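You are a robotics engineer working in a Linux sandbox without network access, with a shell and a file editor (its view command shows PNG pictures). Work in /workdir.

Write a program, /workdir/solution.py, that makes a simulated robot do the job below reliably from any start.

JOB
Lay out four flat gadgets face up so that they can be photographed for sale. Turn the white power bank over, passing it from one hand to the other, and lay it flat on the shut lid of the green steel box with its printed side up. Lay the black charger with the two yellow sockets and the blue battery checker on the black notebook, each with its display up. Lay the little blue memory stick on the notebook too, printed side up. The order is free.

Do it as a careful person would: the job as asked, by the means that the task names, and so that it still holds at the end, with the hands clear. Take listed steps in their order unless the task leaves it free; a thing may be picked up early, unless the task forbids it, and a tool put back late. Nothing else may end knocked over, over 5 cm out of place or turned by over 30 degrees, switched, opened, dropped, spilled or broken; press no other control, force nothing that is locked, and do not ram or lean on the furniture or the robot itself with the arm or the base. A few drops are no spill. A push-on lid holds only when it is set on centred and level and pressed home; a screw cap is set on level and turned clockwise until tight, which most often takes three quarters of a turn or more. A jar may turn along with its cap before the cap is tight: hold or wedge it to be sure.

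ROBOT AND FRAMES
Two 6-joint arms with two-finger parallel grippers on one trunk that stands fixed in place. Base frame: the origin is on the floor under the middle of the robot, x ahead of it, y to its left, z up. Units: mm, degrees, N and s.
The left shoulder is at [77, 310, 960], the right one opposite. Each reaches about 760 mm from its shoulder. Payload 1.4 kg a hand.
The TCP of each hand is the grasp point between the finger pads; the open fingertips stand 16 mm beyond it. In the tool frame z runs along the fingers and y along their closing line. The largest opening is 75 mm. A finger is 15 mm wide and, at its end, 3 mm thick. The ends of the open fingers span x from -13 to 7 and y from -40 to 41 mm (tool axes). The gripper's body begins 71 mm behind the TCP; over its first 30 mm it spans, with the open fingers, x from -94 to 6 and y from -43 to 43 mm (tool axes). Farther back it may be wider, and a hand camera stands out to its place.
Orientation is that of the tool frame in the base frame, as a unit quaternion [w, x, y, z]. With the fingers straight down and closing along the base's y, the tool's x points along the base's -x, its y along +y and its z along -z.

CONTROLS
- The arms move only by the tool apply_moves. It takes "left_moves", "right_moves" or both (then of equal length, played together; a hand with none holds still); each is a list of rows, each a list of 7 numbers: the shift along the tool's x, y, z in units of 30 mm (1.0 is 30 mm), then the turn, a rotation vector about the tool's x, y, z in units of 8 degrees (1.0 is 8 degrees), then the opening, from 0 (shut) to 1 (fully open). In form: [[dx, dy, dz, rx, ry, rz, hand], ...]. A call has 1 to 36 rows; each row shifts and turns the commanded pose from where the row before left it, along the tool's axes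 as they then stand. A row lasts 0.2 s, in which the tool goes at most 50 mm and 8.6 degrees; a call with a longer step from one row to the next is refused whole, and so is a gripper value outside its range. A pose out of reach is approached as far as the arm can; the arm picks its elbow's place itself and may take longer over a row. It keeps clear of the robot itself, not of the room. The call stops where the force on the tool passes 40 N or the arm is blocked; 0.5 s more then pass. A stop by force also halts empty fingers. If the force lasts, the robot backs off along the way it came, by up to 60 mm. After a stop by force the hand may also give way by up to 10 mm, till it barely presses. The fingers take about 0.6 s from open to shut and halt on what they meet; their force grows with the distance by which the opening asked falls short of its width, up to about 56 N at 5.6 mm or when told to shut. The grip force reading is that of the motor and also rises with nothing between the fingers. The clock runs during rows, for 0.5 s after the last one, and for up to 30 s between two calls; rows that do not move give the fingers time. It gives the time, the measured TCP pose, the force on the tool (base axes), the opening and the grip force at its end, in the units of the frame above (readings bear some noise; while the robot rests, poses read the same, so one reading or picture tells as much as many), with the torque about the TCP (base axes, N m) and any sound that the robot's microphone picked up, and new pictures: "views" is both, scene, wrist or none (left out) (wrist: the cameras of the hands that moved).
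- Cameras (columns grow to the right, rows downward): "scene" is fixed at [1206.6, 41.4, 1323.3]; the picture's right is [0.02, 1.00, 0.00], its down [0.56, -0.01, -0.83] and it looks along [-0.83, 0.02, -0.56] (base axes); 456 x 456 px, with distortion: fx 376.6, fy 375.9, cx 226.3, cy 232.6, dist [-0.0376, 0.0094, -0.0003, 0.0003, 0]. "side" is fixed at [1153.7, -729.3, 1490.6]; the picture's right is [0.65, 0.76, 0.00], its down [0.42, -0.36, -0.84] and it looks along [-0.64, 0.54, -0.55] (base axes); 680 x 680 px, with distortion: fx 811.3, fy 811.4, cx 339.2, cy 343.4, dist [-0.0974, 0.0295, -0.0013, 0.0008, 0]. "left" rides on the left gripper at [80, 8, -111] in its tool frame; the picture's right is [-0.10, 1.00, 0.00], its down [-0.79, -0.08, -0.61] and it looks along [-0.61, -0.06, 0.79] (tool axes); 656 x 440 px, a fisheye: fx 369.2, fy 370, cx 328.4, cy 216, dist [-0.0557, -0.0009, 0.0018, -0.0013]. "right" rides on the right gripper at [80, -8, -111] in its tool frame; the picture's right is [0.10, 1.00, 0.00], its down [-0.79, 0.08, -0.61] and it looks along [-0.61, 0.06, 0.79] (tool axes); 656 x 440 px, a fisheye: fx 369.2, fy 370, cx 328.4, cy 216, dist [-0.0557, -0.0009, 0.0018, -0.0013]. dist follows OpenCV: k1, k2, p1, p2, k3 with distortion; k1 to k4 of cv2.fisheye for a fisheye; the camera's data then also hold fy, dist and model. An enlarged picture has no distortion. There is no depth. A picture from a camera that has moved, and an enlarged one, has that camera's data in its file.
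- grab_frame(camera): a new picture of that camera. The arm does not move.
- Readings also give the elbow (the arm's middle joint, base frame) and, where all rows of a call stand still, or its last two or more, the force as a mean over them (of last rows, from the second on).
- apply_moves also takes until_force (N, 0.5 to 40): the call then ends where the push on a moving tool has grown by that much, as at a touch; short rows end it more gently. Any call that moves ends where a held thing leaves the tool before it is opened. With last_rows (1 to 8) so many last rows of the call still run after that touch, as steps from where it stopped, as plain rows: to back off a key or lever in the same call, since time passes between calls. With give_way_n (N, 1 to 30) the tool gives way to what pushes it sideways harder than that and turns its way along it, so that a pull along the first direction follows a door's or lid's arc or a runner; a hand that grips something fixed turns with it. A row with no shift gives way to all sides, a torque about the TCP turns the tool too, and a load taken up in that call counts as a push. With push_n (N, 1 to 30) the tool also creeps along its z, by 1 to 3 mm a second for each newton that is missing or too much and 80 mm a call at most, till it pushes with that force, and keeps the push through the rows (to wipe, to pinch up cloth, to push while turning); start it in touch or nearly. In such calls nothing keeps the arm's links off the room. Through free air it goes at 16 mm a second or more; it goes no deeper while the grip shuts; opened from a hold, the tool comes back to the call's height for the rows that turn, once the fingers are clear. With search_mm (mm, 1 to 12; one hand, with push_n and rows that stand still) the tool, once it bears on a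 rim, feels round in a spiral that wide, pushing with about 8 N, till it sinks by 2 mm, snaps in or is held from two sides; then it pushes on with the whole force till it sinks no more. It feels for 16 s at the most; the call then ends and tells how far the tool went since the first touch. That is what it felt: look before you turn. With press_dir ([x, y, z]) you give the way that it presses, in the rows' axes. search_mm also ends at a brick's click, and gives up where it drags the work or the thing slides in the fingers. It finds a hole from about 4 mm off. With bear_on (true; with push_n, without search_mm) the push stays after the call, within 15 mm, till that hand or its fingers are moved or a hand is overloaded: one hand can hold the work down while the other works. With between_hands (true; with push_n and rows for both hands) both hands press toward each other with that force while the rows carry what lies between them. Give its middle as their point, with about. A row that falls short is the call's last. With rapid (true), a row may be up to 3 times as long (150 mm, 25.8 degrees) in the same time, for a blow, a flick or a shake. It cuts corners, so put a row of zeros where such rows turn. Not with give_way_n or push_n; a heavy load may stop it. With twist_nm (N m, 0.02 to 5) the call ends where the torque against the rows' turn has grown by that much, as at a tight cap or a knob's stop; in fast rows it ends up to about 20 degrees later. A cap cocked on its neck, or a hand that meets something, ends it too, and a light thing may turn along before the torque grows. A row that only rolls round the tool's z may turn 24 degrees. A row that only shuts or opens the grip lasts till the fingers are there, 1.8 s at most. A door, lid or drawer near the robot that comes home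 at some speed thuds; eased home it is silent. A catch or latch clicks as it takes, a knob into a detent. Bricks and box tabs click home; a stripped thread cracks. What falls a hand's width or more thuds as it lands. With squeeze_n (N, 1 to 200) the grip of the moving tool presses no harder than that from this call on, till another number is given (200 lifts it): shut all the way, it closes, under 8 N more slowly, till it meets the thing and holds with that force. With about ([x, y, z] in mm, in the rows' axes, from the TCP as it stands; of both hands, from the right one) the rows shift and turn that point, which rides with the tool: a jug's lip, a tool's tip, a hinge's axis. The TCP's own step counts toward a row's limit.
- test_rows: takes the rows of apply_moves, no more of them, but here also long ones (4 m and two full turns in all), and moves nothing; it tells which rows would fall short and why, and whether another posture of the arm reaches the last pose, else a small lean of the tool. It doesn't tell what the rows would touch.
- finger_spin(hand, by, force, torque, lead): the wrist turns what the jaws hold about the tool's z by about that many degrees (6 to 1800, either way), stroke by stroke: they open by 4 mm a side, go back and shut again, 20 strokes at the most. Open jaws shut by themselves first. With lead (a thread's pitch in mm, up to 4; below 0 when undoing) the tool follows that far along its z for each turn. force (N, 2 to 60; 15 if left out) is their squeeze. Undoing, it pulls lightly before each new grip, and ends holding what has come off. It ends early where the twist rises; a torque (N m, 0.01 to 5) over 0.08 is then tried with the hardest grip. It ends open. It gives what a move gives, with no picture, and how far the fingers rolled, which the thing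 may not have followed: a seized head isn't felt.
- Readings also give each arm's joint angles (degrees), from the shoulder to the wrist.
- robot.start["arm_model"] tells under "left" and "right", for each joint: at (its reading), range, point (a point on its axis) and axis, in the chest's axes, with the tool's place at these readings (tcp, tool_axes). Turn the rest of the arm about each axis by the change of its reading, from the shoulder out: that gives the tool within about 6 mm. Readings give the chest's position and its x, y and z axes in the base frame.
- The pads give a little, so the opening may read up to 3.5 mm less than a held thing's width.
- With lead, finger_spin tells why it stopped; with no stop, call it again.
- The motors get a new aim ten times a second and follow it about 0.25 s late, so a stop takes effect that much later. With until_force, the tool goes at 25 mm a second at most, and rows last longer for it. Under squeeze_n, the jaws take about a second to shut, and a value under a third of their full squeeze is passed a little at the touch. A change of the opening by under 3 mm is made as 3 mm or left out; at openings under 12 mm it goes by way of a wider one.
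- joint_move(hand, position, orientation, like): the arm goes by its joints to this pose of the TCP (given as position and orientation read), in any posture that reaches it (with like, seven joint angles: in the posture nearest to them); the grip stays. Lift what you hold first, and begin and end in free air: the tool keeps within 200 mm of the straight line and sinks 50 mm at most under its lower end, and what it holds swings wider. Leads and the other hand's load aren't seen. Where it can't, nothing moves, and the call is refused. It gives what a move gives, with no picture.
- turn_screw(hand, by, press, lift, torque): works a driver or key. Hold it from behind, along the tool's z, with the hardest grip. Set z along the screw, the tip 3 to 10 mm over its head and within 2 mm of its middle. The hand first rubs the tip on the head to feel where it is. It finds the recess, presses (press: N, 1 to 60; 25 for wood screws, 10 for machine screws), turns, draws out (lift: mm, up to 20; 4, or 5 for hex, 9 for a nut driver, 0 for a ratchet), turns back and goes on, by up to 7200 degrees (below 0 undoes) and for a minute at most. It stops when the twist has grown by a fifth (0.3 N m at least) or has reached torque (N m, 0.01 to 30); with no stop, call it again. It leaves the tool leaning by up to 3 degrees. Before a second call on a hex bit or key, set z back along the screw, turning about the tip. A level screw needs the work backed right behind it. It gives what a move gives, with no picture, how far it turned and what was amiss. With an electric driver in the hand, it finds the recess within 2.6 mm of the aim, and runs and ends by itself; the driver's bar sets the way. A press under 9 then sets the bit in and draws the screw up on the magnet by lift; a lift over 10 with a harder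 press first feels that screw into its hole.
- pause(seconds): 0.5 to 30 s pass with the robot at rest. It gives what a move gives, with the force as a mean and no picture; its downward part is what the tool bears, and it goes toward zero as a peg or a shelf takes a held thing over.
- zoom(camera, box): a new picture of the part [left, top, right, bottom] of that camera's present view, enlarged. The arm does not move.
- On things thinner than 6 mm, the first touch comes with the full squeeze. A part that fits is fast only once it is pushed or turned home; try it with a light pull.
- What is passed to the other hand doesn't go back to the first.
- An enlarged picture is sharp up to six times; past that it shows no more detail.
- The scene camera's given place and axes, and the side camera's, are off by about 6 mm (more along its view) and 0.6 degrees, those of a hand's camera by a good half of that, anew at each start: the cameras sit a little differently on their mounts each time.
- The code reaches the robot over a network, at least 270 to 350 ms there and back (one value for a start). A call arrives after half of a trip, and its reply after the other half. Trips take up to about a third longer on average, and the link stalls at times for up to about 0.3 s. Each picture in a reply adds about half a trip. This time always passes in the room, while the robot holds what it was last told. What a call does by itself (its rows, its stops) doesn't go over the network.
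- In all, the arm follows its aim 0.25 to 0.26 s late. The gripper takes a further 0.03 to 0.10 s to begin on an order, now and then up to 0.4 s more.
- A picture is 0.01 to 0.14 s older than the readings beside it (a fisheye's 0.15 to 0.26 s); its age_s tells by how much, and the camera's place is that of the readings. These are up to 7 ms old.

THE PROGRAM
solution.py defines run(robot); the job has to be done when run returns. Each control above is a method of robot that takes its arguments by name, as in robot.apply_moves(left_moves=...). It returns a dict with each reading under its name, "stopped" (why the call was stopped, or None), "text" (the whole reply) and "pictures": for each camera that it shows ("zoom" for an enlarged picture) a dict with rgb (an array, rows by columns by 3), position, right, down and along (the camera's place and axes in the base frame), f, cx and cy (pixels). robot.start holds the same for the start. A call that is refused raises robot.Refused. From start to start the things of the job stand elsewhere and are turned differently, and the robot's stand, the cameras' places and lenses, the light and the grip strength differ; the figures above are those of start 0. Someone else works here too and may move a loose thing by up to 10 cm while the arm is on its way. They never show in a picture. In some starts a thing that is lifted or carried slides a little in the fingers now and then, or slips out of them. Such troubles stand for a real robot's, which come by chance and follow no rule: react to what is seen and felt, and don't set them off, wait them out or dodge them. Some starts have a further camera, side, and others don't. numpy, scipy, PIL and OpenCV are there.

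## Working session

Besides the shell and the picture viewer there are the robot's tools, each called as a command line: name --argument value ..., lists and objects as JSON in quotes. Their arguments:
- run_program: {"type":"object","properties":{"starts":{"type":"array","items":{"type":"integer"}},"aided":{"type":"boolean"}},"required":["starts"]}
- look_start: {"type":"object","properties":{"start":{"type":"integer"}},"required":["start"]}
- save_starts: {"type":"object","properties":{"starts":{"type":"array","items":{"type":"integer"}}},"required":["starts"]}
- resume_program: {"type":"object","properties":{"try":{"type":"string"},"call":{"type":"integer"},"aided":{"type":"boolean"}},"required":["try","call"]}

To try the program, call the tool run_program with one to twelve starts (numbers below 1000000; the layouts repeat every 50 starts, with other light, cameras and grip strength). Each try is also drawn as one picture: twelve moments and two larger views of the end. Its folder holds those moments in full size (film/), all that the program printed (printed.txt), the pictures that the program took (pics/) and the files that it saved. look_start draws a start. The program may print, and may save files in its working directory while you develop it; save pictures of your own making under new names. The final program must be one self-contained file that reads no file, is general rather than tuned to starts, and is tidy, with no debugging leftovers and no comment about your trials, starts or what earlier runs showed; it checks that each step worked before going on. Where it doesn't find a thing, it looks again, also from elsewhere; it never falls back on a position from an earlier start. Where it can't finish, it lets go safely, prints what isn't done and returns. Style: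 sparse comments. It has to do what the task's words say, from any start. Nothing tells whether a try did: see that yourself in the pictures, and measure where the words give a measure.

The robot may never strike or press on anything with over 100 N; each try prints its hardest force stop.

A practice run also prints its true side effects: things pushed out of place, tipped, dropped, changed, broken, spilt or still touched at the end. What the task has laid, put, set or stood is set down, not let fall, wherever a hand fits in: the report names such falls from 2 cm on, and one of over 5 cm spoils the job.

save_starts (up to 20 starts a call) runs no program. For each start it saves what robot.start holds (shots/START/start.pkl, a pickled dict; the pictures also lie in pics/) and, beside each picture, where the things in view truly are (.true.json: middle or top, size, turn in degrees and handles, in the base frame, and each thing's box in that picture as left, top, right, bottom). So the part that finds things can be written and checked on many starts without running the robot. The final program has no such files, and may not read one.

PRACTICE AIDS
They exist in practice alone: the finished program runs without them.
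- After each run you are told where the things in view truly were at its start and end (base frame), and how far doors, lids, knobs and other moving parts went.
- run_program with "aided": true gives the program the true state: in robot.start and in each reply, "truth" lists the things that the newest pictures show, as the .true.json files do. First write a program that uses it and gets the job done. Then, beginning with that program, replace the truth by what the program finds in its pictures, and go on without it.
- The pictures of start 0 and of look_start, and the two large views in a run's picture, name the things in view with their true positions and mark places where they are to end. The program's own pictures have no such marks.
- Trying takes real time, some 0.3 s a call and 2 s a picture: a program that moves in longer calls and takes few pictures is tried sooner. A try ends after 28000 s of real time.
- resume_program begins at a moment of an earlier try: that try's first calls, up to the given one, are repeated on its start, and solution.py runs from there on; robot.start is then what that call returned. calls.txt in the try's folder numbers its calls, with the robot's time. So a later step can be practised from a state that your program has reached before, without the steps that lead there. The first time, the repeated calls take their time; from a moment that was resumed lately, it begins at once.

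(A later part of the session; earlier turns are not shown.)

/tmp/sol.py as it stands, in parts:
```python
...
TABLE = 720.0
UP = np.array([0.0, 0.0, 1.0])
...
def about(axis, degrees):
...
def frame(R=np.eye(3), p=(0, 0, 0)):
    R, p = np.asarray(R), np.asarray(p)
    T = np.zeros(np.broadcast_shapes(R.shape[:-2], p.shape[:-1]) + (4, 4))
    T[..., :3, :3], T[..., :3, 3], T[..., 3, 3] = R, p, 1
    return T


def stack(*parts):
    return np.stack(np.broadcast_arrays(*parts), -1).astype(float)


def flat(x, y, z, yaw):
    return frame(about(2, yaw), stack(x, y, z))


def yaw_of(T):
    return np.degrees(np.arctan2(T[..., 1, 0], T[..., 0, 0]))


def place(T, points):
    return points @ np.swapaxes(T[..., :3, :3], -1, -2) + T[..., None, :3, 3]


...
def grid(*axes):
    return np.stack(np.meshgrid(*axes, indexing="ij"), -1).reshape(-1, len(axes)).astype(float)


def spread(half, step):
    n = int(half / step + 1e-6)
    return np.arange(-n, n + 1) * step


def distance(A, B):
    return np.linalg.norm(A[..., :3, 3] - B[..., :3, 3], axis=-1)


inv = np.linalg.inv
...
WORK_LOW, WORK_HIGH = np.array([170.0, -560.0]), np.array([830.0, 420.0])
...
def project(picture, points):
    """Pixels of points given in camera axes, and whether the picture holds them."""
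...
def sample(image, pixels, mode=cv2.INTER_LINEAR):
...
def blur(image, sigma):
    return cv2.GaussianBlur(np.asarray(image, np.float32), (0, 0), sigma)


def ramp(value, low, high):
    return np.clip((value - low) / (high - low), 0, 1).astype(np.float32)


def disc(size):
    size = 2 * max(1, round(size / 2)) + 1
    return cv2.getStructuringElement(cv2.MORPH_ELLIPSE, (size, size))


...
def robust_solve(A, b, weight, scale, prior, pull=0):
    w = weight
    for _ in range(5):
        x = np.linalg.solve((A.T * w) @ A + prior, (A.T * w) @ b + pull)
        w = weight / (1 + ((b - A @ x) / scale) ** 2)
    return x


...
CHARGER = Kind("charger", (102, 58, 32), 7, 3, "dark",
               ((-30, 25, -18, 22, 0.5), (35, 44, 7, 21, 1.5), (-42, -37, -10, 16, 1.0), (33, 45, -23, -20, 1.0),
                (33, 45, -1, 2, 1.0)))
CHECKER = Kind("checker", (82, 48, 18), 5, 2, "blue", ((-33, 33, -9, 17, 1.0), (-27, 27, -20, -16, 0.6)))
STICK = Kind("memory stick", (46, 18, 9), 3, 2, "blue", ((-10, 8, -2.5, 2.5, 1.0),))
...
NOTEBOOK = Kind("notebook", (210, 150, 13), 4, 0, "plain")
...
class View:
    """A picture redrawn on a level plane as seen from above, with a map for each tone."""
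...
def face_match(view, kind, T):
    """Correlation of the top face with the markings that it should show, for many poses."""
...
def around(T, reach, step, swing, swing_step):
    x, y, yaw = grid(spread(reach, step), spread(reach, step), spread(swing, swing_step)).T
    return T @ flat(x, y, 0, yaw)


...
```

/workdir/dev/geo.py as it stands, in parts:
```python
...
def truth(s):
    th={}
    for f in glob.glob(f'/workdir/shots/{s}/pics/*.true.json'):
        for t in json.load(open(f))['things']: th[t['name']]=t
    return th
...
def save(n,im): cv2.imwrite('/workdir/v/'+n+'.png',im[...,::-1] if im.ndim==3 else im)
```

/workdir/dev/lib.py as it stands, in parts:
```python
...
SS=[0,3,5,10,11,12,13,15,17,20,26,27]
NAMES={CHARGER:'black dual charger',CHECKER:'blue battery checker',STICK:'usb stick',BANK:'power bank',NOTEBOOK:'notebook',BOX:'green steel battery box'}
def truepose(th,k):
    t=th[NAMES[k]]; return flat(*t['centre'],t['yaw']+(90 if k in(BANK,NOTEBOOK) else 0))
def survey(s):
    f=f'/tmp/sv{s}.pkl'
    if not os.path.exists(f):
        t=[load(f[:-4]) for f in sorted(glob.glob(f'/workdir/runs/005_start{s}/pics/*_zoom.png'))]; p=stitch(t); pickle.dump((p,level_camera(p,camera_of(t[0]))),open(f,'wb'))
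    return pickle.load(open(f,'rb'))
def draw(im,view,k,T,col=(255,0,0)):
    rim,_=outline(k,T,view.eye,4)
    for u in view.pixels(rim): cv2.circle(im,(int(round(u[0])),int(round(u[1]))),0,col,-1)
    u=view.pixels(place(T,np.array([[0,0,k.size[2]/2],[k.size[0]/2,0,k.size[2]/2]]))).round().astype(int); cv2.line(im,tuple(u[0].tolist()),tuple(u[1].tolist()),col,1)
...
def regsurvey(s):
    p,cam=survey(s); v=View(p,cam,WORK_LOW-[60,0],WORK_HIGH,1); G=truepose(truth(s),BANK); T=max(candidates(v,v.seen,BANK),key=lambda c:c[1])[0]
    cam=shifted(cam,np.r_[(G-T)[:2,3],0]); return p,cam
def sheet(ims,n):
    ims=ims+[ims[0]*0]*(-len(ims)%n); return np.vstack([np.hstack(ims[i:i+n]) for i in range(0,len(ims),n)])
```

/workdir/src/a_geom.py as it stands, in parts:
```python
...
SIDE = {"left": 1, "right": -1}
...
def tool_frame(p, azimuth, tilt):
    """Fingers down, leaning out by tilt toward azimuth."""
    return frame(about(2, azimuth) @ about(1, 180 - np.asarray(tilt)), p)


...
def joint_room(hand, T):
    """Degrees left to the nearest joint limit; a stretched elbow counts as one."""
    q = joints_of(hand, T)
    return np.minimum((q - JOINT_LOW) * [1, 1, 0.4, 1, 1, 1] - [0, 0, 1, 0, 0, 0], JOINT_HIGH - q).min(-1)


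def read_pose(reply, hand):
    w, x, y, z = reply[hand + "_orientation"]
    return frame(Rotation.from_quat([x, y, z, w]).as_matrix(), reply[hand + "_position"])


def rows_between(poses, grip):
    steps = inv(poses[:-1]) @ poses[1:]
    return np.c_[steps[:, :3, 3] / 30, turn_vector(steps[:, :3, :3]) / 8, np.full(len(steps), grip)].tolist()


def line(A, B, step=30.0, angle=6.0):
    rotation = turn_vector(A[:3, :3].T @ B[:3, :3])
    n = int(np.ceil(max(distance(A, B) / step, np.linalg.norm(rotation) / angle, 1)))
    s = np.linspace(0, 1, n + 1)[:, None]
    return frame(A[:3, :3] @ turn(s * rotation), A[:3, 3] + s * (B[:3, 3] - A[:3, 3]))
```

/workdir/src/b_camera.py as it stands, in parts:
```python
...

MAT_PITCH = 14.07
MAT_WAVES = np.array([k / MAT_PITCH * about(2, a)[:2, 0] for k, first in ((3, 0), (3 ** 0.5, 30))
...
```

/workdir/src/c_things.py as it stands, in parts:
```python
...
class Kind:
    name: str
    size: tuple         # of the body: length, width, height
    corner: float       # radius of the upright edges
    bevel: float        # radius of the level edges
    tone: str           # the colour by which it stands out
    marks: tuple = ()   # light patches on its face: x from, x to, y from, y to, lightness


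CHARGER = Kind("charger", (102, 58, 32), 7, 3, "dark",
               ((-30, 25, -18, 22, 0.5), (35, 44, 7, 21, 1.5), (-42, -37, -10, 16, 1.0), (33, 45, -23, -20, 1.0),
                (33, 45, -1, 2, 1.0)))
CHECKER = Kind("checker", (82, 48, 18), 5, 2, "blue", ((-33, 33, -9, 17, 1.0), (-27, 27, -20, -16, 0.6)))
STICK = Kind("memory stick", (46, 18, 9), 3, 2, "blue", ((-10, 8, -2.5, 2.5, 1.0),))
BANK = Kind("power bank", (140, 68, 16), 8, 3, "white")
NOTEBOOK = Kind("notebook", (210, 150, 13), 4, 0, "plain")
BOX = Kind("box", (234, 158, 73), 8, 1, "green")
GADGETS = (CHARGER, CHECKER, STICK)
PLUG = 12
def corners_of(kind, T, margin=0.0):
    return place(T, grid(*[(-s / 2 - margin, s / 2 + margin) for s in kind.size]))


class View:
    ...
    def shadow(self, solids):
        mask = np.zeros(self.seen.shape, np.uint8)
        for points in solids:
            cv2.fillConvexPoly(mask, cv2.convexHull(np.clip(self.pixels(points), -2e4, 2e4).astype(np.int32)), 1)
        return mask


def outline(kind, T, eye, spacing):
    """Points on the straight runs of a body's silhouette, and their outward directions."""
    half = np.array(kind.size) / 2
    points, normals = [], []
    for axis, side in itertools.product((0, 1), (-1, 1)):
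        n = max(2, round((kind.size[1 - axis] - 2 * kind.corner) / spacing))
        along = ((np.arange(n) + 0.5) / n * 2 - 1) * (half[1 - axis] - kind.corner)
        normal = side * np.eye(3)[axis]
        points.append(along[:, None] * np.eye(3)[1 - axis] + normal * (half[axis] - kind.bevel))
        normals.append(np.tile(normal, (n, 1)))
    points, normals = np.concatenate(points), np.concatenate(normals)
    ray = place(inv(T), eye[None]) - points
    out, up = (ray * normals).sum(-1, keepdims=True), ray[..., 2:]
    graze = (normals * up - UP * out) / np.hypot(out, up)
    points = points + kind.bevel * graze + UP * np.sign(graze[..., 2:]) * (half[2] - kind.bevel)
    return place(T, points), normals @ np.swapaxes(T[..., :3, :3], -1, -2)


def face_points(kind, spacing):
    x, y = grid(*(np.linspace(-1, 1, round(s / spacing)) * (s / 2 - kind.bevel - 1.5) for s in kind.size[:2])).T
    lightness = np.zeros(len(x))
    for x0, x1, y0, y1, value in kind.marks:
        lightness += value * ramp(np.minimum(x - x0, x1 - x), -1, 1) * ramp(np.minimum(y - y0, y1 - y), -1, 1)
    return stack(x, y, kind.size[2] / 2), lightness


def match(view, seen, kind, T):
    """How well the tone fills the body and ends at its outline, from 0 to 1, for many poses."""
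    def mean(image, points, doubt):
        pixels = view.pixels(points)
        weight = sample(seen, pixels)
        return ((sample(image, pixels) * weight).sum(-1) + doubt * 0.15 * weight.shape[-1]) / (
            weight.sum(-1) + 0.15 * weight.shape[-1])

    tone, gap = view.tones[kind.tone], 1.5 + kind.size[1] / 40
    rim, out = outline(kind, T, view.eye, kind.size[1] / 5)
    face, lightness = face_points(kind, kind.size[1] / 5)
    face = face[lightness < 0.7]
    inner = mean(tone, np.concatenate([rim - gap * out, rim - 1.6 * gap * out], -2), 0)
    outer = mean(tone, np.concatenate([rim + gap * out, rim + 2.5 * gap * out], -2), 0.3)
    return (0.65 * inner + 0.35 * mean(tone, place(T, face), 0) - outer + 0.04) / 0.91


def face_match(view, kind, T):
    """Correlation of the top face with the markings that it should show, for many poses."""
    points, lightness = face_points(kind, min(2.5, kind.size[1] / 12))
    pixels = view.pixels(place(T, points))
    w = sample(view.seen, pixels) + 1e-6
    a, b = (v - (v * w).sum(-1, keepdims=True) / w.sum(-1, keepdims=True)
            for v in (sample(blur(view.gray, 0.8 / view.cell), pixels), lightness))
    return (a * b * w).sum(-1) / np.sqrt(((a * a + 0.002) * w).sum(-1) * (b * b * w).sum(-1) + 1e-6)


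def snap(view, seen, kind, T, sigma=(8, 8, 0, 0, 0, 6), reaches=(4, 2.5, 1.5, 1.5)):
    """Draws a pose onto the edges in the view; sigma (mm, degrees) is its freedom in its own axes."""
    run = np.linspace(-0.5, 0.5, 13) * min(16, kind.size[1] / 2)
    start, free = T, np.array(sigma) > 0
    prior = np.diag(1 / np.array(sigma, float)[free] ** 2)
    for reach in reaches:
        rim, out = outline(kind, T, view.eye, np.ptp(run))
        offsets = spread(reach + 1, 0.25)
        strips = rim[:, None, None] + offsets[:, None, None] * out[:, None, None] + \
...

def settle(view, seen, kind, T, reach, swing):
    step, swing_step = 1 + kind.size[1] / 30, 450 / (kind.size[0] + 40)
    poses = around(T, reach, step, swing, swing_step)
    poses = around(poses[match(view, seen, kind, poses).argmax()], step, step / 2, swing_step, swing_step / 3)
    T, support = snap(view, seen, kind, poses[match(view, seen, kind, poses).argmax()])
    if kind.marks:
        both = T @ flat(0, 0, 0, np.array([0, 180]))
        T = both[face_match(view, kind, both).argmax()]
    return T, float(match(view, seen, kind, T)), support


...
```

View /workdir/v/a.png

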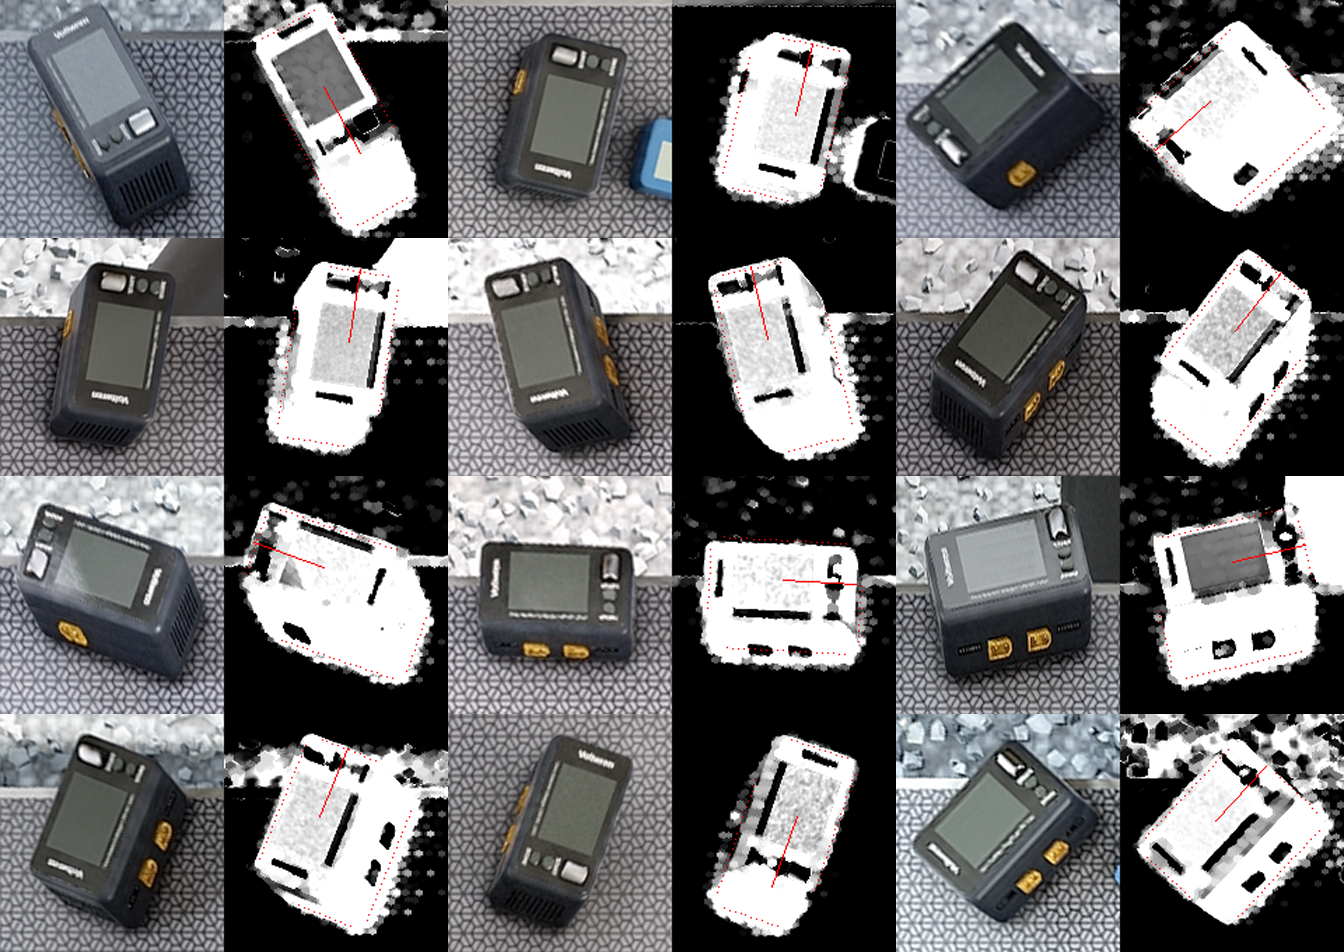

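```bash
cd /workdir/dev; cat > v4.py <<'E'
from lib import *
def face(p,cam,T,k,hw,hh,res):
    U,V=np.meshgrid(np.arange(-hw,hw,res),-np.arange(-hh,hh,res)); P=place(T,stack(U,V,k.size[2]/2).reshape(-1,3)).reshape(U.shape+(3,))
    uv,_=project(p,(P-cam[:3,3])@cam[:3,:3]); return cv2.remap(p['rgb'],uv,None,cv2.INTER_CUBIC)
def dots(im,hw,hh,res,g=10):
    im=(255*(im/255.)**.7).astype(np.uint8)
    for u in np.arange(-hw,hw,g):
        for v in np.arange(-hh,hh,g): cv2.circle(im,(int((u+hw)/res),int((v+hh)/res)),1 if u or v else 3,(255,0,0),-1)
    return im
out=[]
for k,hw,hh,res in ((CHARGER,60,40,.2),(CHECKER,60,40,.2),(STICK,30,20,.1),(NOTEBOOK,150,100,.5)):
    acc=[]
    for s in SS:
        if s==15: continue
        p,cam=regsurvey(s); T=truepose(truth(s),k)
        if k is CHARGER:
            v=View(p,cam,WORK_LOW-[60,0],WORK_HIGH,1); P=around(T,6,.5,3,1); sc=face_match(v,k,P); T2=P[sc.argmax()]; print(s,(inv(T)@T2)[:2,3],yaw_of(inv(T)@T2),sc.max()); T=T2
        acc.append(face(p,cam,T,k,hw,hh,res))
    out.append(dots(np.median(acc,0),hw,hh,res))
    if k is NOTEBOOK: out+= [dots(acc[0],hw,hh,res),dots(acc[3],hw,hh,res)]
save('a',sheet(out,2))
E
python v4.py
```

```text
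0 [-5.  -0.5] 2.2457940097123924e-16 0.7794618061441213
3 [-0.5  0.5] -7.877178923875591e-16 0.8044662582303108
5 [ 0. -3.] -2.7081869709791106e-15 0.7473509337820121
10 [0.5 1. ] 4.634564569086918e-16 0.8064582363346868
11 [1.  2.5] 0.9999999999999987 0.7917790544567398
12 [-0.5  2. ] 0.9999999999999984 0.8466298034324804
13 [ 1.5 -2. ] -9.957697492802733e-16 0.6964908699603483
17 [-1.   3.5] 0.999999999999997 0.5426887101362905
20 [-1.5  3. ] 2.0 0.7545534106533383
26 [-3.  -0.5] 1.0000000000000009 0.832062286299678
27 [-2.  3.] 0.9999999999999927 0.5928333404230489
```

View /workdir/v/a.png

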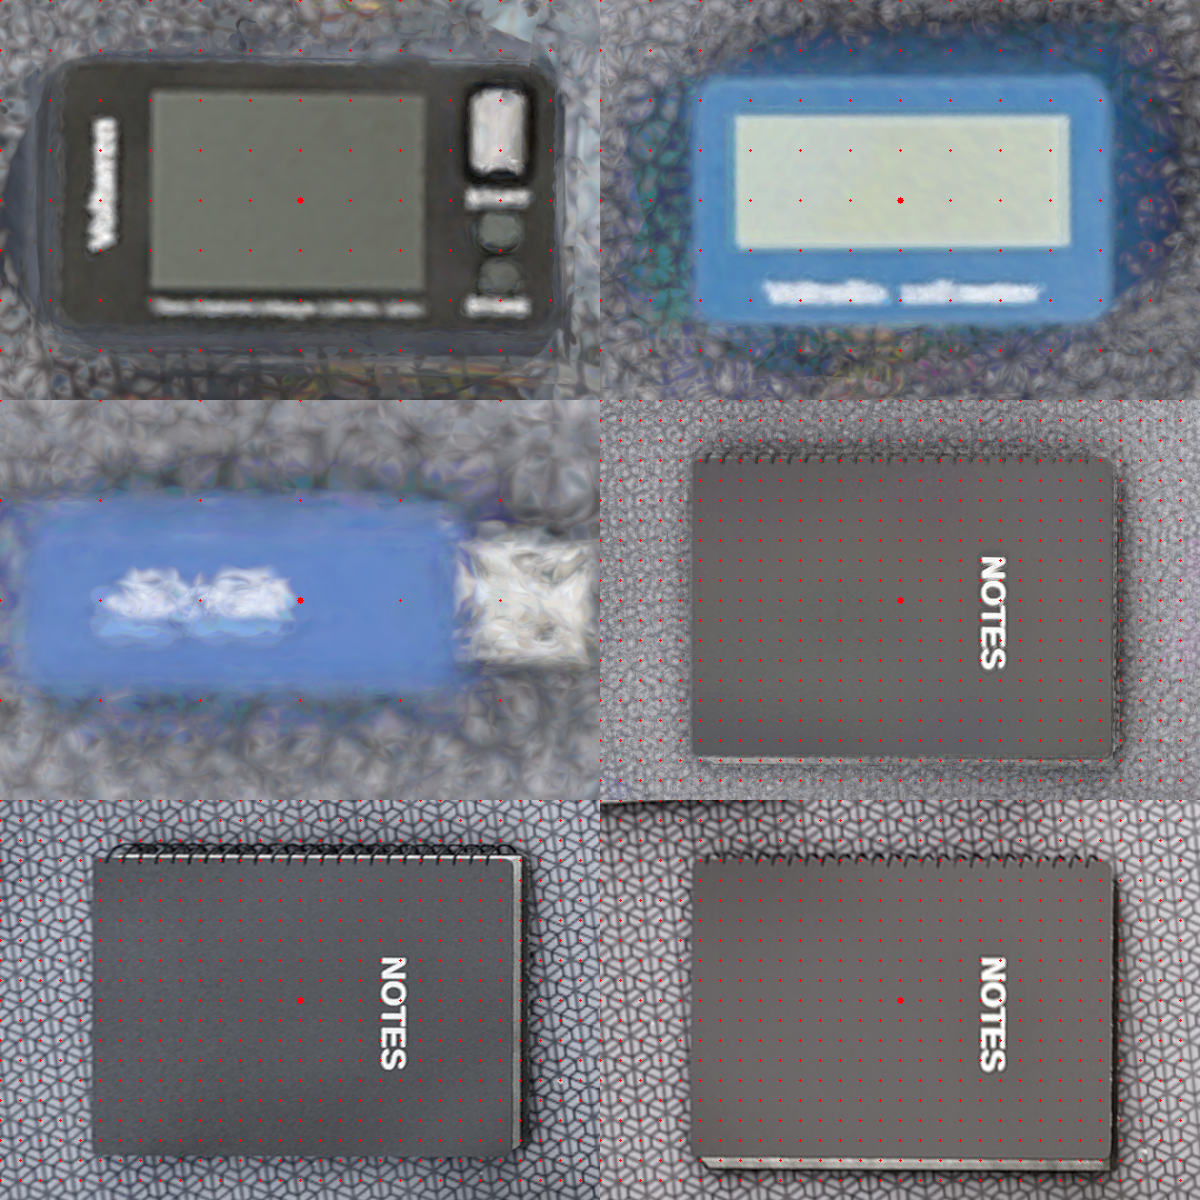

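```bash
cd /workdir; python - <<'E'
s=open('src/c_things.py').read()
a=s.index('CHARGER = Kind'); b=s.index('GADGETS =')
s=s[:a]+'''CHARGER = Kind("charger", (102, 58, 32), 7, 3, "dark",
               ((-30, 25, -18, 22), (34.5, 44.5, 6, 22), (-42, -37, -10, 16), (33.5, 45.5, -23, -19.5),
                (33.5, 45.5, -1.5, 2), (-29, 25, -23.3, -20.3)))
CHECKER = Kind("checker", (84, 50, 18), 5, 2, "blue", ((-33.5, 33.5, -9.5, 17), (-27, 27, -20.7, -16.5)))
STICK = Kind("memory stick", (46, 18, 9), 3, 2, "blue", ((-14, 5, -2.5, 2.5),))
BANK = Kind("power bank", (140, 68, 16), 8, 3, "white")
NOTEBOOK = Kind("notebook", (210, 148, 13), 4, 0, "plain", ((41, 52, -30, 26),))
BOX = Kind("box", (234, 158, 73), 8, 1, "green")
'''+s[b:]
s=s.replace('''y from, y to, lightness''','''y from, y to''')
s=s.replace('''    points = points + kind.bevel * graze + UP * np.sign(graze[..., 2:]) * (half[2] - kind.bevel)
''','''    level = 1 if kind is NOTEBOOK else np.sign(graze[..., 2:])
    points = points + kind.bevel * graze + UP * level * (half[2] - kind.bevel)
''')
a=s.index('def face_points'); b=s.index('def match(')
s=s[:a]+'''def marked(kind, x, y):
    return sum((ramp(np.minimum(x - x0, x1 - x), -1, 1) * ramp(np.minimum(y - y0, y1 - y), -1, 1)
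                for x0, x1, y0, y1 in kind.marks), 0 * x)


'''+s[b:]
s=s.replace('''    face, lightness = face_points(kind, kind.size[1] / 5)
    face = face[lightness < 0.7]
''','''    x, y = grid(*(np.linspace(-1, 1, n) * (s / 2 - kind.bevel - 1.5) for s, n in zip(kind.size, (9, 5)))).T
    face = stack(x, y, kind.size[2] / 2)[marked(kind, x, y) < 0.5]
''')
a=s.index('def face_match'); b=s.index('def snap(')
s=s[:a]+'''def face_match(view, seen, kind, T, gap=1.0):
    """How much of the rims of its markings the top face shows, from 0 to 1, for many poses."""
    points, normals = [], []
    for x0, x1, y0, y1 in kind.marks:
        ring = np.array([[x0, y0, 0], [x1, y0, 0], [x1, y1, 0], [x0, y1, 0], [x0, y0, 0]])
        for a, b in zip(ring, ring[1:]):
            length = np.linalg.norm(b - a)
            n = max(1, round(length / 3.5))
            points.append(a + (b - a) * (np.arange(n)[:, None] + 0.5) / n + UP * kind.size[2] / 2)
            normals.append(np.tile(np.cross(b - a, UP) / length, (n, 1)))
    points, normals = np.concatenate(points), np.concatenate(normals)
    inner, outer = (view.pixels(place(T, points + side * gap * normals)) for side in (-1, 1))
    gray, weight = blur(view.gray, 0.6 * gap / view.cell), sample(seen, inner)
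    contrast = sample(gray, inner) - sample(gray, outer)
    contrast = contrast / (np.abs(contrast) + 0.08)
    return 1.3 * (contrast * weight).sum(-1) / np.maximum(weight.sum(-1), 0.6 * len(points))


'''+s[b:]
a=s.index('def settle(')
s=s[:a]+'''def best_of(poses, score):
    scores = np.concatenate([score(part) for part in np.array_split(poses, len(poses) // 2000 + 1)])
    return poses[scores.argmax()], float(scores.max())


def settle(view, seen, kind, T, reach, swing):
    """The best pose near T, and how well it fits."""
    if kind in (CHARGER, CHECKER):
        for step, swing_step, gap in ((1.5, 3, 1.5), (0.5, 1, 1), (0.25, 0.4, 1)):
            T, score = best_of(around(T, reach, step, swing, swing_step), lambda P: face_match(view, seen, kind, P, gap))
            reach, swing = 1.1 * step, 1.1 * swing_step
        return T, score
    step, swing_step = 1 + kind.size[1] / 30, 450 / (kind.size[0] + 40)
    for _ in range(2):
        T, _ = best_of(around(T, reach, step, swing, swing_step), lambda P: match(view, seen, kind, P))
        reach, step, swing, swing_step = step, step / 2, swing_step, swing_step / 3
    T, _ = snap(view, seen, kind, T)
    if kind.marks:
        T, _ = best_of(T @ flat(0, 0, 0, np.array([0, 180])), lambda P: face_match(view, seen, kind, P, 1.5))
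    return T, float(match(view, seen, kind, T))


def tone_seeds(view, seen, kind, z):
    x, y = grid(*(np.arange(a, b, max(4, kind.size[1] / 7)) for a, b in zip(WORK_LOW, WORK_HIGH))).T
    size = int(kind.size[1] / view.cell)
    filled = sample(cv2.blur(view.tones[kind.tone] * seen, (size, size)), view.pixels(stack(x, y, z)))
    keep = np.argsort(-filled)[:max(1, min(1500, np.count_nonzero(filled > 0.3)))]
    poses = flat(x[keep, None], y[keep, None], z, np.arange(0, 180, 12.0)).reshape(-1, 4, 4)
    return poses, np.concatenate([match(view, seen, kind, P) for P in np.array_split(poses, len(poses) // 2000 + 1)])


def face_seeds(view, seen, kind, z):
    X, Y = np.meshgrid(*(np.arange(a, b, 2.0) for a, b in zip(WORK_LOW, WORK_HIGH)), indexing="ij")
    pixels = view.pixels(stack(X, Y, z + kind.size[2] / 2))
    slopes = np.gradient(sample(blur(view.gray, 1.5 / view.cell), pixels))
    weight = sample(seen, pixels) / (np.hypot(*slopes) + 0.04)
    best, yaws = np.zeros(X.shape, np.float32), np.zeros(X.shape)
    U, V = np.meshgrid(spread(54, 2), spread(54, 2), indexing="ij")
    for yaw in range(0, 360, 6):
        kernels = np.gradient(marked(kind, *np.moveaxis(stack(U, V) @ about(2, yaw)[:2, :2], 2, 0)))
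        score = sum(cv2.filter2D(s * weight, -1, k) for s, k in zip(slopes, kernels)) / np.hypot(*kernels).sum()
        yaws[score > best] = yaw
        best = np.maximum(best, score)
    peaks = best >= cv2.dilate(best, disc(4))
    return flat(X[peaks], Y[peaks], z, yaws[peaks]), best[peaks]


def candidates(view, seen, kind, base=TABLE, count=4):
    """The best few poses of a thing anywhere in the view, each with its fit."""
    by_face = kind in (CHARGER, CHECKER)
    poses, scores = (face_seeds if by_face else tone_seeds)(view, seen, kind, base + kind.size[2] / 2)
    found = []
    while len(found) < count and scores.max() > 0.15:
        seed = poses[scores.argmax()]
        found.append(settle(view, seen, kind, seed, *((3, 6) if by_face else (max(4, kind.size[1] / 7), 12))))
        scores[distance(poses, seed) < kind.size[1] / 2] = 0
    return sorted(found, key=lambda fit: -fit[1])
'''
open('src/c_things.py','w').write(s)
s=open('dev/lib.py').read()
s=s.replace("t['yaw']+(90 if k in(BANK,NOTEBOOK) else 0))","t['yaw']+(90 if k in(BANK,NOTEBOOK) else 0))@frame(p={STICK:(-6,0,0),NOTEBOOK:(0,-3.5,0),BOX:(0,4.5,0)}.get(k,(0,0,0)))")
open('dev/lib.py','w').write(s)
E
cat > dev/v2.py <<'E'
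from lib import *
ims=[];E={k:[] for k in NAMES}; A=[];B=[]
KS=[BOX,NOTEBOOK,BANK,CHECKER,CHARGER,STICK]
for si,s in enumerate(SS):
    p,cam=survey(s); t0=time.time(); v=View(p,cam,WORK_LOW-[60,0],WORK_HIGH,1); th=truth(s); im=v.rgb.copy(); out=''; err={}; seen=v.seen.copy()
    for ki,k in enumerate(KS):
        c=candidates(v,seen,k); T=c[0][0]
        if k is not NOTEBOOK: seen=seen*(1-v.shadow([corners_of(k,T,1)]))
        if NAMES[k] not in th: continue
        G=truepose(th,k);  draw(im,v,k,T)
        f=lambda c:'%.2f'%c[1]+('/%.2f'%face_match(v,v.seen,k,c[0]) if k in(STICK,NOTEBOOK) else '')
        per=360 if k.marks else 180
        err[k]=np.r_[(T-G)[:2,3],(yaw_of(T)-yaw_of(G)+per/2)%per-per/2,yaw_of(G)]
        rest=[x for x in c if distance(x[0],T)>25]
        out+=' | %s %s'%(k.name[:3],f(c[0]))+(' (%s)'%f(rest[0]) if rest else '')
        if not(s==15 and k is BANK):
          for ax in(0,1):
            row=np.zeros(24+12+1+6); row[2*si+ax]=1; row[24+2*ki:26+2*ki]=G[ax,:2]; row[36]=(G[ax,3]-cam[ax,3])/100; row[37+ki]=(G[ax,3]-cam[ax,3])/(cam[2,3]-720); A.append(row); B.append(err[k][ax])
    m=np.median([e[:2] for e in err.values()],0)
    for k,e in err.items(): E[k].append(np.r_[(e[:2]-m)@about(2,e[3])[:2,:2],e[2]])
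    print(s,m,out,'%.1fs'%(time.time()-t0)); ims.append(im[80:600,100:])
for k in E: print(k.name,np.median(E[k],0),np.std(E[k],0),np.abs(E[k]-np.median(E[k],0)).max(0))
A,B=np.array(A),np.array(B); x=robust_solve(A,B,np.ones(len(B)),2,np.diag([1e-4]*24+[.1]*12+[1e-3]+[.1]*6)); print(x[24:36].reshape(-1,2).T,'scale%',x[36],'dz',x[37:],np.percentile(abs(B-A@x),[50,90,100]))
E
cd dev; python v2.py
```

```text
0 [-12.4   -5.45]  | box 0.90 (0.58) | not 0.94/1.01 (0.53/-0.01) | pow 0.95 (0.55) | che 1.12 (0.69) | cha 1.05 (0.56) | mem 0.86/0.90 (0.63/0.77) 2.1s
3 [-2.22 15.08]  | box 0.84 (0.51) | not 0.93/1.06 (0.63/-0.04) | pow 0.96 (0.54) | che 1.11 (0.71) | cha 1.18 (0.50) | mem 0.91/0.92 2.0s
5 [ 9.86 -8.59]  | box 0.84 (0.40) | not 0.95/1.06 (0.35/-0.08) | pow 0.74 (0.61) | che 1.12 (0.71) | cha 1.12 (0.65) | mem 0.65/1.01 (0.60/0.10) 1.9s
10 [ 3.5  -5.52]  | box 0.85 (0.37) | not 0.90/1.08 (0.49/0.11) | pow 0.95 (0.56) | che 1.13 (0.82) | cha 1.18 (0.59) | mem 0.87/0.93 2.0s
11 [1.5 2.2]  | box 0.87 (0.52) | not 0.94/1.06 (0.58/0.05) | pow 0.82 (0.48) | che 1.13 (0.89) | cha 1.15 (0.60) | mem 0.88/0.89 (0.61/0.17) 2.1s
12 [2.18 4.91]  | box 0.94 (0.58) | not 0.94/1.04 (0.48/0.17) | pow 0.95 (0.55) | che 1.14 (0.69) | cha 1.20 (0.68) | mem 0.94/0.85 (0.59/0.73) 2.0s
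13 [-0.42 -6.55]  | box 0.89 (0.48) | not 0.93/0.99 (0.49/0.16) | pow 0.95 (0.44) | che 1.08 (0.90) | cha 1.14 (0.60) | mem 0.76/0.83 (0.63/0.84) 2.2s
15 [-2.71  1.71]  | box 0.90 (0.45) | not 0.95/1.02 (0.63/0.11) | pow 0.82 (0.53) | che 1.12 (0.75) | cha 1.18 (0.67) | mem 0.84/0.94 (0.59/-0.39) 2.0s
17 [-1.01 -0.79]  | box 0.91 (0.52) | not 0.94/0.95 (0.41/0.03) | pow 0.84 (0.51) | che 1.10 (0.90) | cha 1.07 (0.57) | mem 0.87/1.02 (0.53/0.88) 2.2s
20 [-8.76 -6.26]  | box 0.87 (0.48) | not 0.93/1.04 (0.47/0.36) | pow 0.92 (0.45) | che 1.13 (0.76) | cha 1.16 (0.65) | mem 0.87/0.82 (0.63/0.20) 2.1s
26 [-4.87  1.93]  | box 0.84 (0.52) | not 0.94/1.09 (0.57/0.08) | pow 0.93 (0.47) | che 1.12 (0.97) | cha 1.16 (0.73) | mem 0.85/1.08 (0.55/0.73) 2.3s
27 [-3.91  0.13]  | not 0.93/0.91 (0.40/0.30) | pow 0.85 (0.50) | che 1.10 (0.79) | cha 1.16 (0.64) | mem 0.74/0.86 (0.63/0.47) 2.1s
charger [-0.68  0.82  0.4 ] [1.64 1.9  0.51] [4.09 3.97 0.8 ]
checker [ 0.25 -0.17  0.  ] [0.5  0.35 0.32] [1.23 0.69 0.4 ]
memory stick [-0.38  0.08  0.32] [0.73 0.54 1.04] [1.6  0.98 2.33]
power bank [-0.06 -0.4   0.22] [1.27 0.42 0.77] [4.48 0.98 2.65]
notebook [ 0.19 -0.24 -0.03] [0.72 0.58 0.25] [1.42 1.04 0.38]
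box [-0.04  3.19 -0.01] [0.81 1.12 0.12] [1.79 2.69 0.3 ]
[[ 0.03 -0.13 -0.41 -0.09 -1.47 -0.62]
 [ 2.03 -0.08 -0.18  0.23  0.17  0.19]] scale% 0.15000387233098 dz [ 0.55 -0.3   0.76  0.81  2.48 -0.29] [0.21 0.58 1.71]
```

```bash
cd /workdir; sed -i 's/MAT_PITCH = 14.07/MAT_PITCH = 14.05/' src/b_camera.py; sed -i 's/(102, 58, 32)/(102, 58, 33)/' src/c_things.py; sed -i 's/BOX:(0,4.5,0)/BOX:(0,7,0)/' dev/lib.py
cat src/a_geom.py > solution.py; cat >> solution.py <<'E'
def run(robot):
    r=robot.start; cmd={h:read_pose(r,h) for h in SIDE}; rng=np.random.default_rng(1)
    def go(tg,**k):
        rows={h+'_moves':rows_between(line(cmd[h],tg[h],40,8),1) for h in SIDE}
        n=max(map(len,rows.values()))
        for kk in rows: rows[kk]+=[[0,0,0,0,0,0,1]]*(n-len(rows[kk]))
        r=robot.apply_moves(**rows,**k); cmd.update(tg)
        if r['stopped']: print(r['stopped'])
    for i in range(16):
        tg={}
        for h in SIDE:
            while 1:
                P=np.array([rng.uniform(330,620),rng.uniform(-350,-60),rng.uniform(830,900)]); az=rng.uniform(-60,80); t=rng.uniform(0,35)
                if h=='left': P=np.array([rng.uniform(330,600),rng.uniform(130,250),rng.uniform(880,930)]); az=rng.uniform(-80,0)
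                T=tool_frame(P,az,t)
                other=h=='left' or np.linalg.norm(place(T,np.array([[0,0,0],[80,0,-111],[-94,0,-70.]]))[:,None]-place(tg['left'],np.array([[0,0,0],[80,0,-111],[-94,0,-70.]])),axis=-1).min()>200
                if joint_room(h,T)>5 and other: break
            tg[h]=T
        go(tg); 
        for h in SIDE: robot.grab_frame(camera=h)
E
```

```text
(no output)
```

run_program --starts '[3,10,13]'

```text
start 3: the program ran to its end; ended at 49 s after 48 calls; force stops 0; side effects: none; picture: runs/007_start3/film.png
truly, at the start (base frame, mm): power bank middle [429.0, 142.0, 728.0], turned 87.0 degrees; battery box lid middle [419.0, 298.0, 792.0], turned to -0.0 degrees (shut 0.0, open 105.0); black dual charger middle [353.0, -165.0, 736.0], turned 167.0 degrees; notebook middle [577.0, -16.0, 726.0], turned 93.0 degrees; blue battery checker middle [385.0, -64.0, 729.0], turned -104.0 degrees; usb stick middle [502.0, -332.0, 724.0], turned -87.0 degrees; battery box catch middle [420.0, 217.0, 799.0], turned to 0.0 degrees (shut 0.0, open 90.0); dual charger store key middle [319.0, -142.0, 753.0], slid to -0.0 (shut 0.0, open 2.0); dual charger start key middle [317.0, -151.0, 753.0], slid to -0.0 (shut 0.0, open 2.0); green steel battery box middle [420.0, 294.0, 757.0], turned 0.0 degrees; dual charger current roller middle [313.0, -170.0, 751.0], turned to -0.0 degrees (shut 0.0, open 360.0); dual charger right socket middle [346.0, -133.0, 734.0], slid to -0.0 (shut 0.0, open 0.0); dual charger left socket middle [374.0, -140.0, 734.0], slid to -0.0 (shut 0.0, open 0.0); battery checker socket middle [361.0, -58.0, 729.0], slid to -0.0 (shut 0.0, open 0.0); orange flight battery middle [601.0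, 198.0, 733.0], turned 1.0 degrees; purple flight battery middle [601.0, 132.0, 733.0], turned -4.0 degrees
truly, at the end (base frame, mm): power bank middle [429.0, 142.0, 728.0], turned 87.0 degrees; battery box lid middle [419.0, 298.0, 792.0], turned to -0.0 degrees (shut 0.0, open 105.0); black dual charger middle [353.0, -165.0, 736.0], turned 167.0 degrees; notebook middle [577.0, -16.0, 726.0], turned 93.0 degrees; blue battery checker middle [385.0, -64.0, 729.0], turned -104.0 degrees; usb stick middle [502.0, -332.0, 724.0], turned -87.0 degrees; dual charger power inlet middle [327.0, -189.0, 734.0], slid to -0.0 (shut 0.0, open 0.0); dual charger current roller middle [313.0, -170.0, 751.0], turned to -0.0 degrees (shut 0.0, open 360.0); dual charger start key middle [317.0, -151.0, 753.0], slid to -0.0 (shut 0.0, open 2.0); dual charger store key middle [319.0, -142.0, 753.0], slid to -0.0 (shut 0.0, open 2.0); dual charger left socket middle [374.0, -140.0, 734.0], slid to -0.0 (shut 0.0, open 0.0); dual charger right socket middle [346.0, -133.0, 734.0], slid to -0.0 (shut 0.0, open 0.0); battery box catch middle [420.0, 217.0, 799.0], turned to 0.0 degrees (shut 0.0, open 90.0); purple flight battery middle [601.0, 132.0, 733.0], turned -4.0 degrees; orange flight battery middle [601.0, 198.0, 733.0], turned 1.0 degrees; battery checker socket middle [361.0, -58.0, 729.0], slid to -0.0 (shut 0.0, open 0.0)
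truly, parts that move: battery box lid turns from 0 (shut) to 105 (open) degrees: -0 at the start, -0 to -0 on the way, -0 at the end; battery box catch turns from 0 (shut) to 90 (open) degrees: 0 at the start, 0 to 0 on the way, 0 at the end; dual charger store key slides from 0 (shut) to 2 (open) mm: -0 at the start, -0 to -0 on the way, -0 at the end; dual charger start key slides from 0 (shut) to 2 (open) mm: -0 at the start, -0 to -0 on the way, -0 at the end; dual charger current roller turns from 0 (shut) to 360 (open) degrees: -0 at the start, -0 to -0 on the way, -0 at the end; dual charger right socket slides from 0 (shut) to 0 (open) mm: -0 at the start, -0 to -0 on the way, -0 at the end; dual charger left socket slides from 0 (shut) to 0 (open) mm: -0 at the start, -0 to -0 on the way, -0 at the end; battery checker socket slides from 0 (shut) to 0 (open) mm: -0 at the start, -0 to -0 on the way, -0 at the end

start 10: the program ran to its end; ended at 55 s after 48 calls; force stops 0; side effects: none; picture: runs/007_start10/film.png
truly, at the start (base frame, mm): power bank middle [379.0, 142.0, 728.0], turned 87.0 degrees; battery box lid middle [369.0, 298.0, 792.0], turned to -0.0 degrees (shut 0.0, open 105.0); black dual charger middle [251.0, -269.0, 736.0], turned 171.0 degrees; notebook middle [485.0, -13.0, 726.0], turned -96.0 degrees; blue battery checker middle [249.0, -127.0, 729.0], turned -90.0 degrees; usb stick middle [378.0, -289.0, 724.0], turned 4.0 degrees; battery box catch middle [370.0, 217.0, 799.0], turned to 0.0 degrees (shut 0.0, open 90.0); dual charger left socket middle [270.0, -242.0, 734.0], slid to -0.0 (shut 0.0, open 0.0); dual charger store key middle [216.0, -248.0, 753.0], slid to -0.0 (shut 0.0, open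 2.0); dual charger start key middle [214.0, -258.0, 753.0], slid to -0.0 (shut 0.0, open 2.0); dual charger right socket middle [242.0, -238.0, 734.0], slid to -0.0 (shut 0.0, open 0.0); dual charger current roller middle [211.0, -277.0, 751.0], turned to -0.0 degrees (shut 0.0, open 360.0); battery checker socket middle [224.0, -127.0, 729.0], slid to -0.0 (shut 0.0, open 0.0); green steel battery box middle [370.0, 294.0, 757.0], turned 0.0 degrees; purple flight battery middle [551.0, 132.0, 733.0], turned -4.0 degrees; orange flight battery middle [551.0, 198.0, 733.0], turned 1.0 degrees
truly, at the end (base frame, mm): power bank middle [379.0, 142.0, 728.0], turned 87.0 degrees; battery box lid middle [369.0, 298.0, 792.0], turned to -0.0 degrees (shut 0.0, open 105.0); black dual charger middle [251.0, -269.0, 736.0], turned 171.0 degrees; notebook middle [485.0, -13.0, 726.0], turned -96.0 degrees; blue battery checker middle [249.0, -127.0, 729.0], turned -90.0 degrees; usb stick middle [378.0, -289.0, 724.0], turned 4.0 degrees; dual charger left socket middle [270.0, -242.0, 734.0], slid to -0.0 (shut 0.0, open 0.0); dual charger right socket middle [242.0, -238.0, 734.0], slid to -0.0 (shut 0.0, open 0.0); purple flight battery middle [551.0, 132.0, 733.0], turned -4.0 degrees; battery box catch middle [370.0, 217.0, 799.0], turned to 0.0 degrees (shut 0.0, open 90.0); dual charger store key middle [216.0, -248.0, 753.0], slid to -0.0 (shut 0.0, open 2.0); orange flight battery middle [551.0, 198.0, 733.0], turned 1.0 degrees; dual charger start key middle [214.0, -258.0, 753.0], slid to -0.0 (shut 0.0, open 2.0); dual charger current roller middle [211.0, -277.0, 751.0], turned to -0.0 degrees (shut 0.0, open 360.0); steel parts dish middle [555.0, -235.0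, 741.0], turned -90.0 degrees; green flight battery middle [551.0, 262.0, 733.0], turned -2.0 degrees
truly, parts that move: battery box lid turns from 0 (shut) to 105 (open) degrees: -0 at the start, -0 to -0 on the way, -0 at the end; battery box catch turns from 0 (shut) to 90 (open) degrees: 0 at the start, 0 to 0 on the way, 0 at the end; dual charger left socket slides from 0 (shut) to 0 (open) mm: -0 at the start, -0 to -0 on the way, -0 at the end; dual charger store key slides from 0 (shut) to 2 (open) mm: -0 at the start, -0 to -0 on the way, -0 at the end; dual charger start key slides from 0 (shut) to 2 (open) mm: -0 at the start, -0 to -0 on the way, -0 at the end; dual charger right socket slides from 0 (shut) to 0 (open) mm: -0 at the start, -0 to -0 on the way, -0 at the end; dual charger current roller turns from 0 (shut) to 360 (open) degrees: -0 at the start, -0 to -0 on the way, -0 at the end; battery checker socket slides from 0 (shut) to 0 (open) mm: -0 at the start, -0 to -0 on the way, -0 at the end

start 13: the program ran to its end; ended at 50 s after 48 calls; force stops 0; side effects: none; picture: runs/007_start13/film.png
truly, at the start (base frame, mm): power bank middle [429.0, 142.0, 728.0], turned 87.0 degrees; battery box lid middle [419.0, 298.0, 792.0], turned to -0.0 degrees (shut 0.0, open 105.0); black dual charger middle [309.0, -210.0, 736.0], turned -109.0 degrees; notebook middle [600.0, -61.0, 726.0], turned 90.0 degrees; blue battery checker middle [445.0, 68.0, 729.0], turned 175.0 degrees; usb stick middle [444.0, -275.0, 724.0], turned -146.0 degrees; dual charger store key middle [282.0, -241.0, 753.0], slid to -0.0 (shut 0.0, open 2.0); dual charger start key middle [291.0, -244.0, 753.0], slid to -0.0 (shut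 0.0, open 2.0); dual charger current roller middle [310.0, -251.0, 751.0], turned to -0.0 degrees (shut 0.0, open 360.0); dual charger left socket middle [286.0, -187.0, 734.0], slid to -0.0 (shut 0.0, open 0.0); dual charger right socket middle [277.0, -213.0, 734.0], slid to -0.0 (shut 0.0, open 0.0); dual charger power inlet middle [330.0, -238.0, 734.0], slid to -0.0 (shut 0.0, open 0.0); green steel battery box middle [420.0, 294.0, 757.0], turned 0.0 degrees; battery box catch middle [420.0, 217.0, 799.0], turned to 0.0 degrees (shut 0.0, open 90.0); lid middle [585.0, 680.0, 930.0], turned -90.0 degrees; mug middle [585.0, 560.0, 767.0], turned 30.0 degrees
truly, at the end (base frame, mm): power bank middle [429.0, 142.0, 728.0], turned 87.0 degrees; battery box lid middle [419.0, 298.0, 792.0], turned to -0.0 degrees (shut 0.0, open 105.0); black dual charger middle [309.0, -210.0, 736.0], turned -109.0 degrees; notebook middle [600.0, -61.0, 726.0], turned 90.0 degrees; blue battery checker middle [445.0, 68.0, 729.0], turned 175.0 degrees; usb stick middle [444.0, -275.0, 724.0], turned -146.0 degrees; dual charger current roller middle [310.0, -251.0, 751.0], turned to -0.0 degrees (shut 0.0, open 360.0); dual charger power inlet middle [330.0, -238.0, 734.0], slid to -0.0 (shut 0.0, open 0.0); dual charger start key middle [291.0, -244.0, 753.0], slid to -0.0 (shut 0.0, open 2.0); dual charger store key middle [282.0, -241.0, 753.0], slid to -0.0 (shut 0.0, open 2.0); dual charger right socket middle [277.0, -213.0, 734.0], slid to -0.0 (shut 0.0, open 0.0); dual charger left socket middle [286.0, -187.0, 734.0], slid to -0.0 (shut 0.0, open 0.0); battery box catch middle [420.0, 217.0, 799.0], turned to 0.0 degrees (shut 0.0, open 90.0); battery checker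 socket middle [448.0, 92.0, 729.0], slid to -0.0 (shut 0.0, open 0.0); purple flight battery middle [601.0, 132.0, 733.0], turned -4.0 degrees; orange flight battery middle [601.0, 198.0, 733.0], turned 1.0 degrees
truly, parts that move: battery box lid turns from 0 (shut) to 105 (open) degrees: -0 at the start, -0 to -0 on the way, -0 at the end; dual charger store key slides from 0 (shut) to 2 (open) mm: -0 at the start, -0 to -0 on the way, -0 at the end; dual charger start key slides from 0 (shut) to 2 (open) mm: -0 at the start, -0 to -0 on the way, -0 at the end; dual charger current roller turns from 0 (shut) to 360 (open) degrees: -0 at the start, -0 to -0 on the way, -0 at the end; dual charger left socket slides from 0 (shut) to 0 (open) mm: -0 at the start, -0 to -0 on the way, -0 at the end; dual charger right socket slides from 0 (shut) to 0 (open) mm: -0 at the start, -0 to -0 on the way, -0 at the end; dual charger power inlet slides from 0 (shut) to 0 (open) mm: -0 at the start, -0 to -0 on the way, -0 at the end; battery box catch turns from 0 (shut) to 90 (open) degrees: 0 at the start, 0 to 0 on the way, 0 at the end
```

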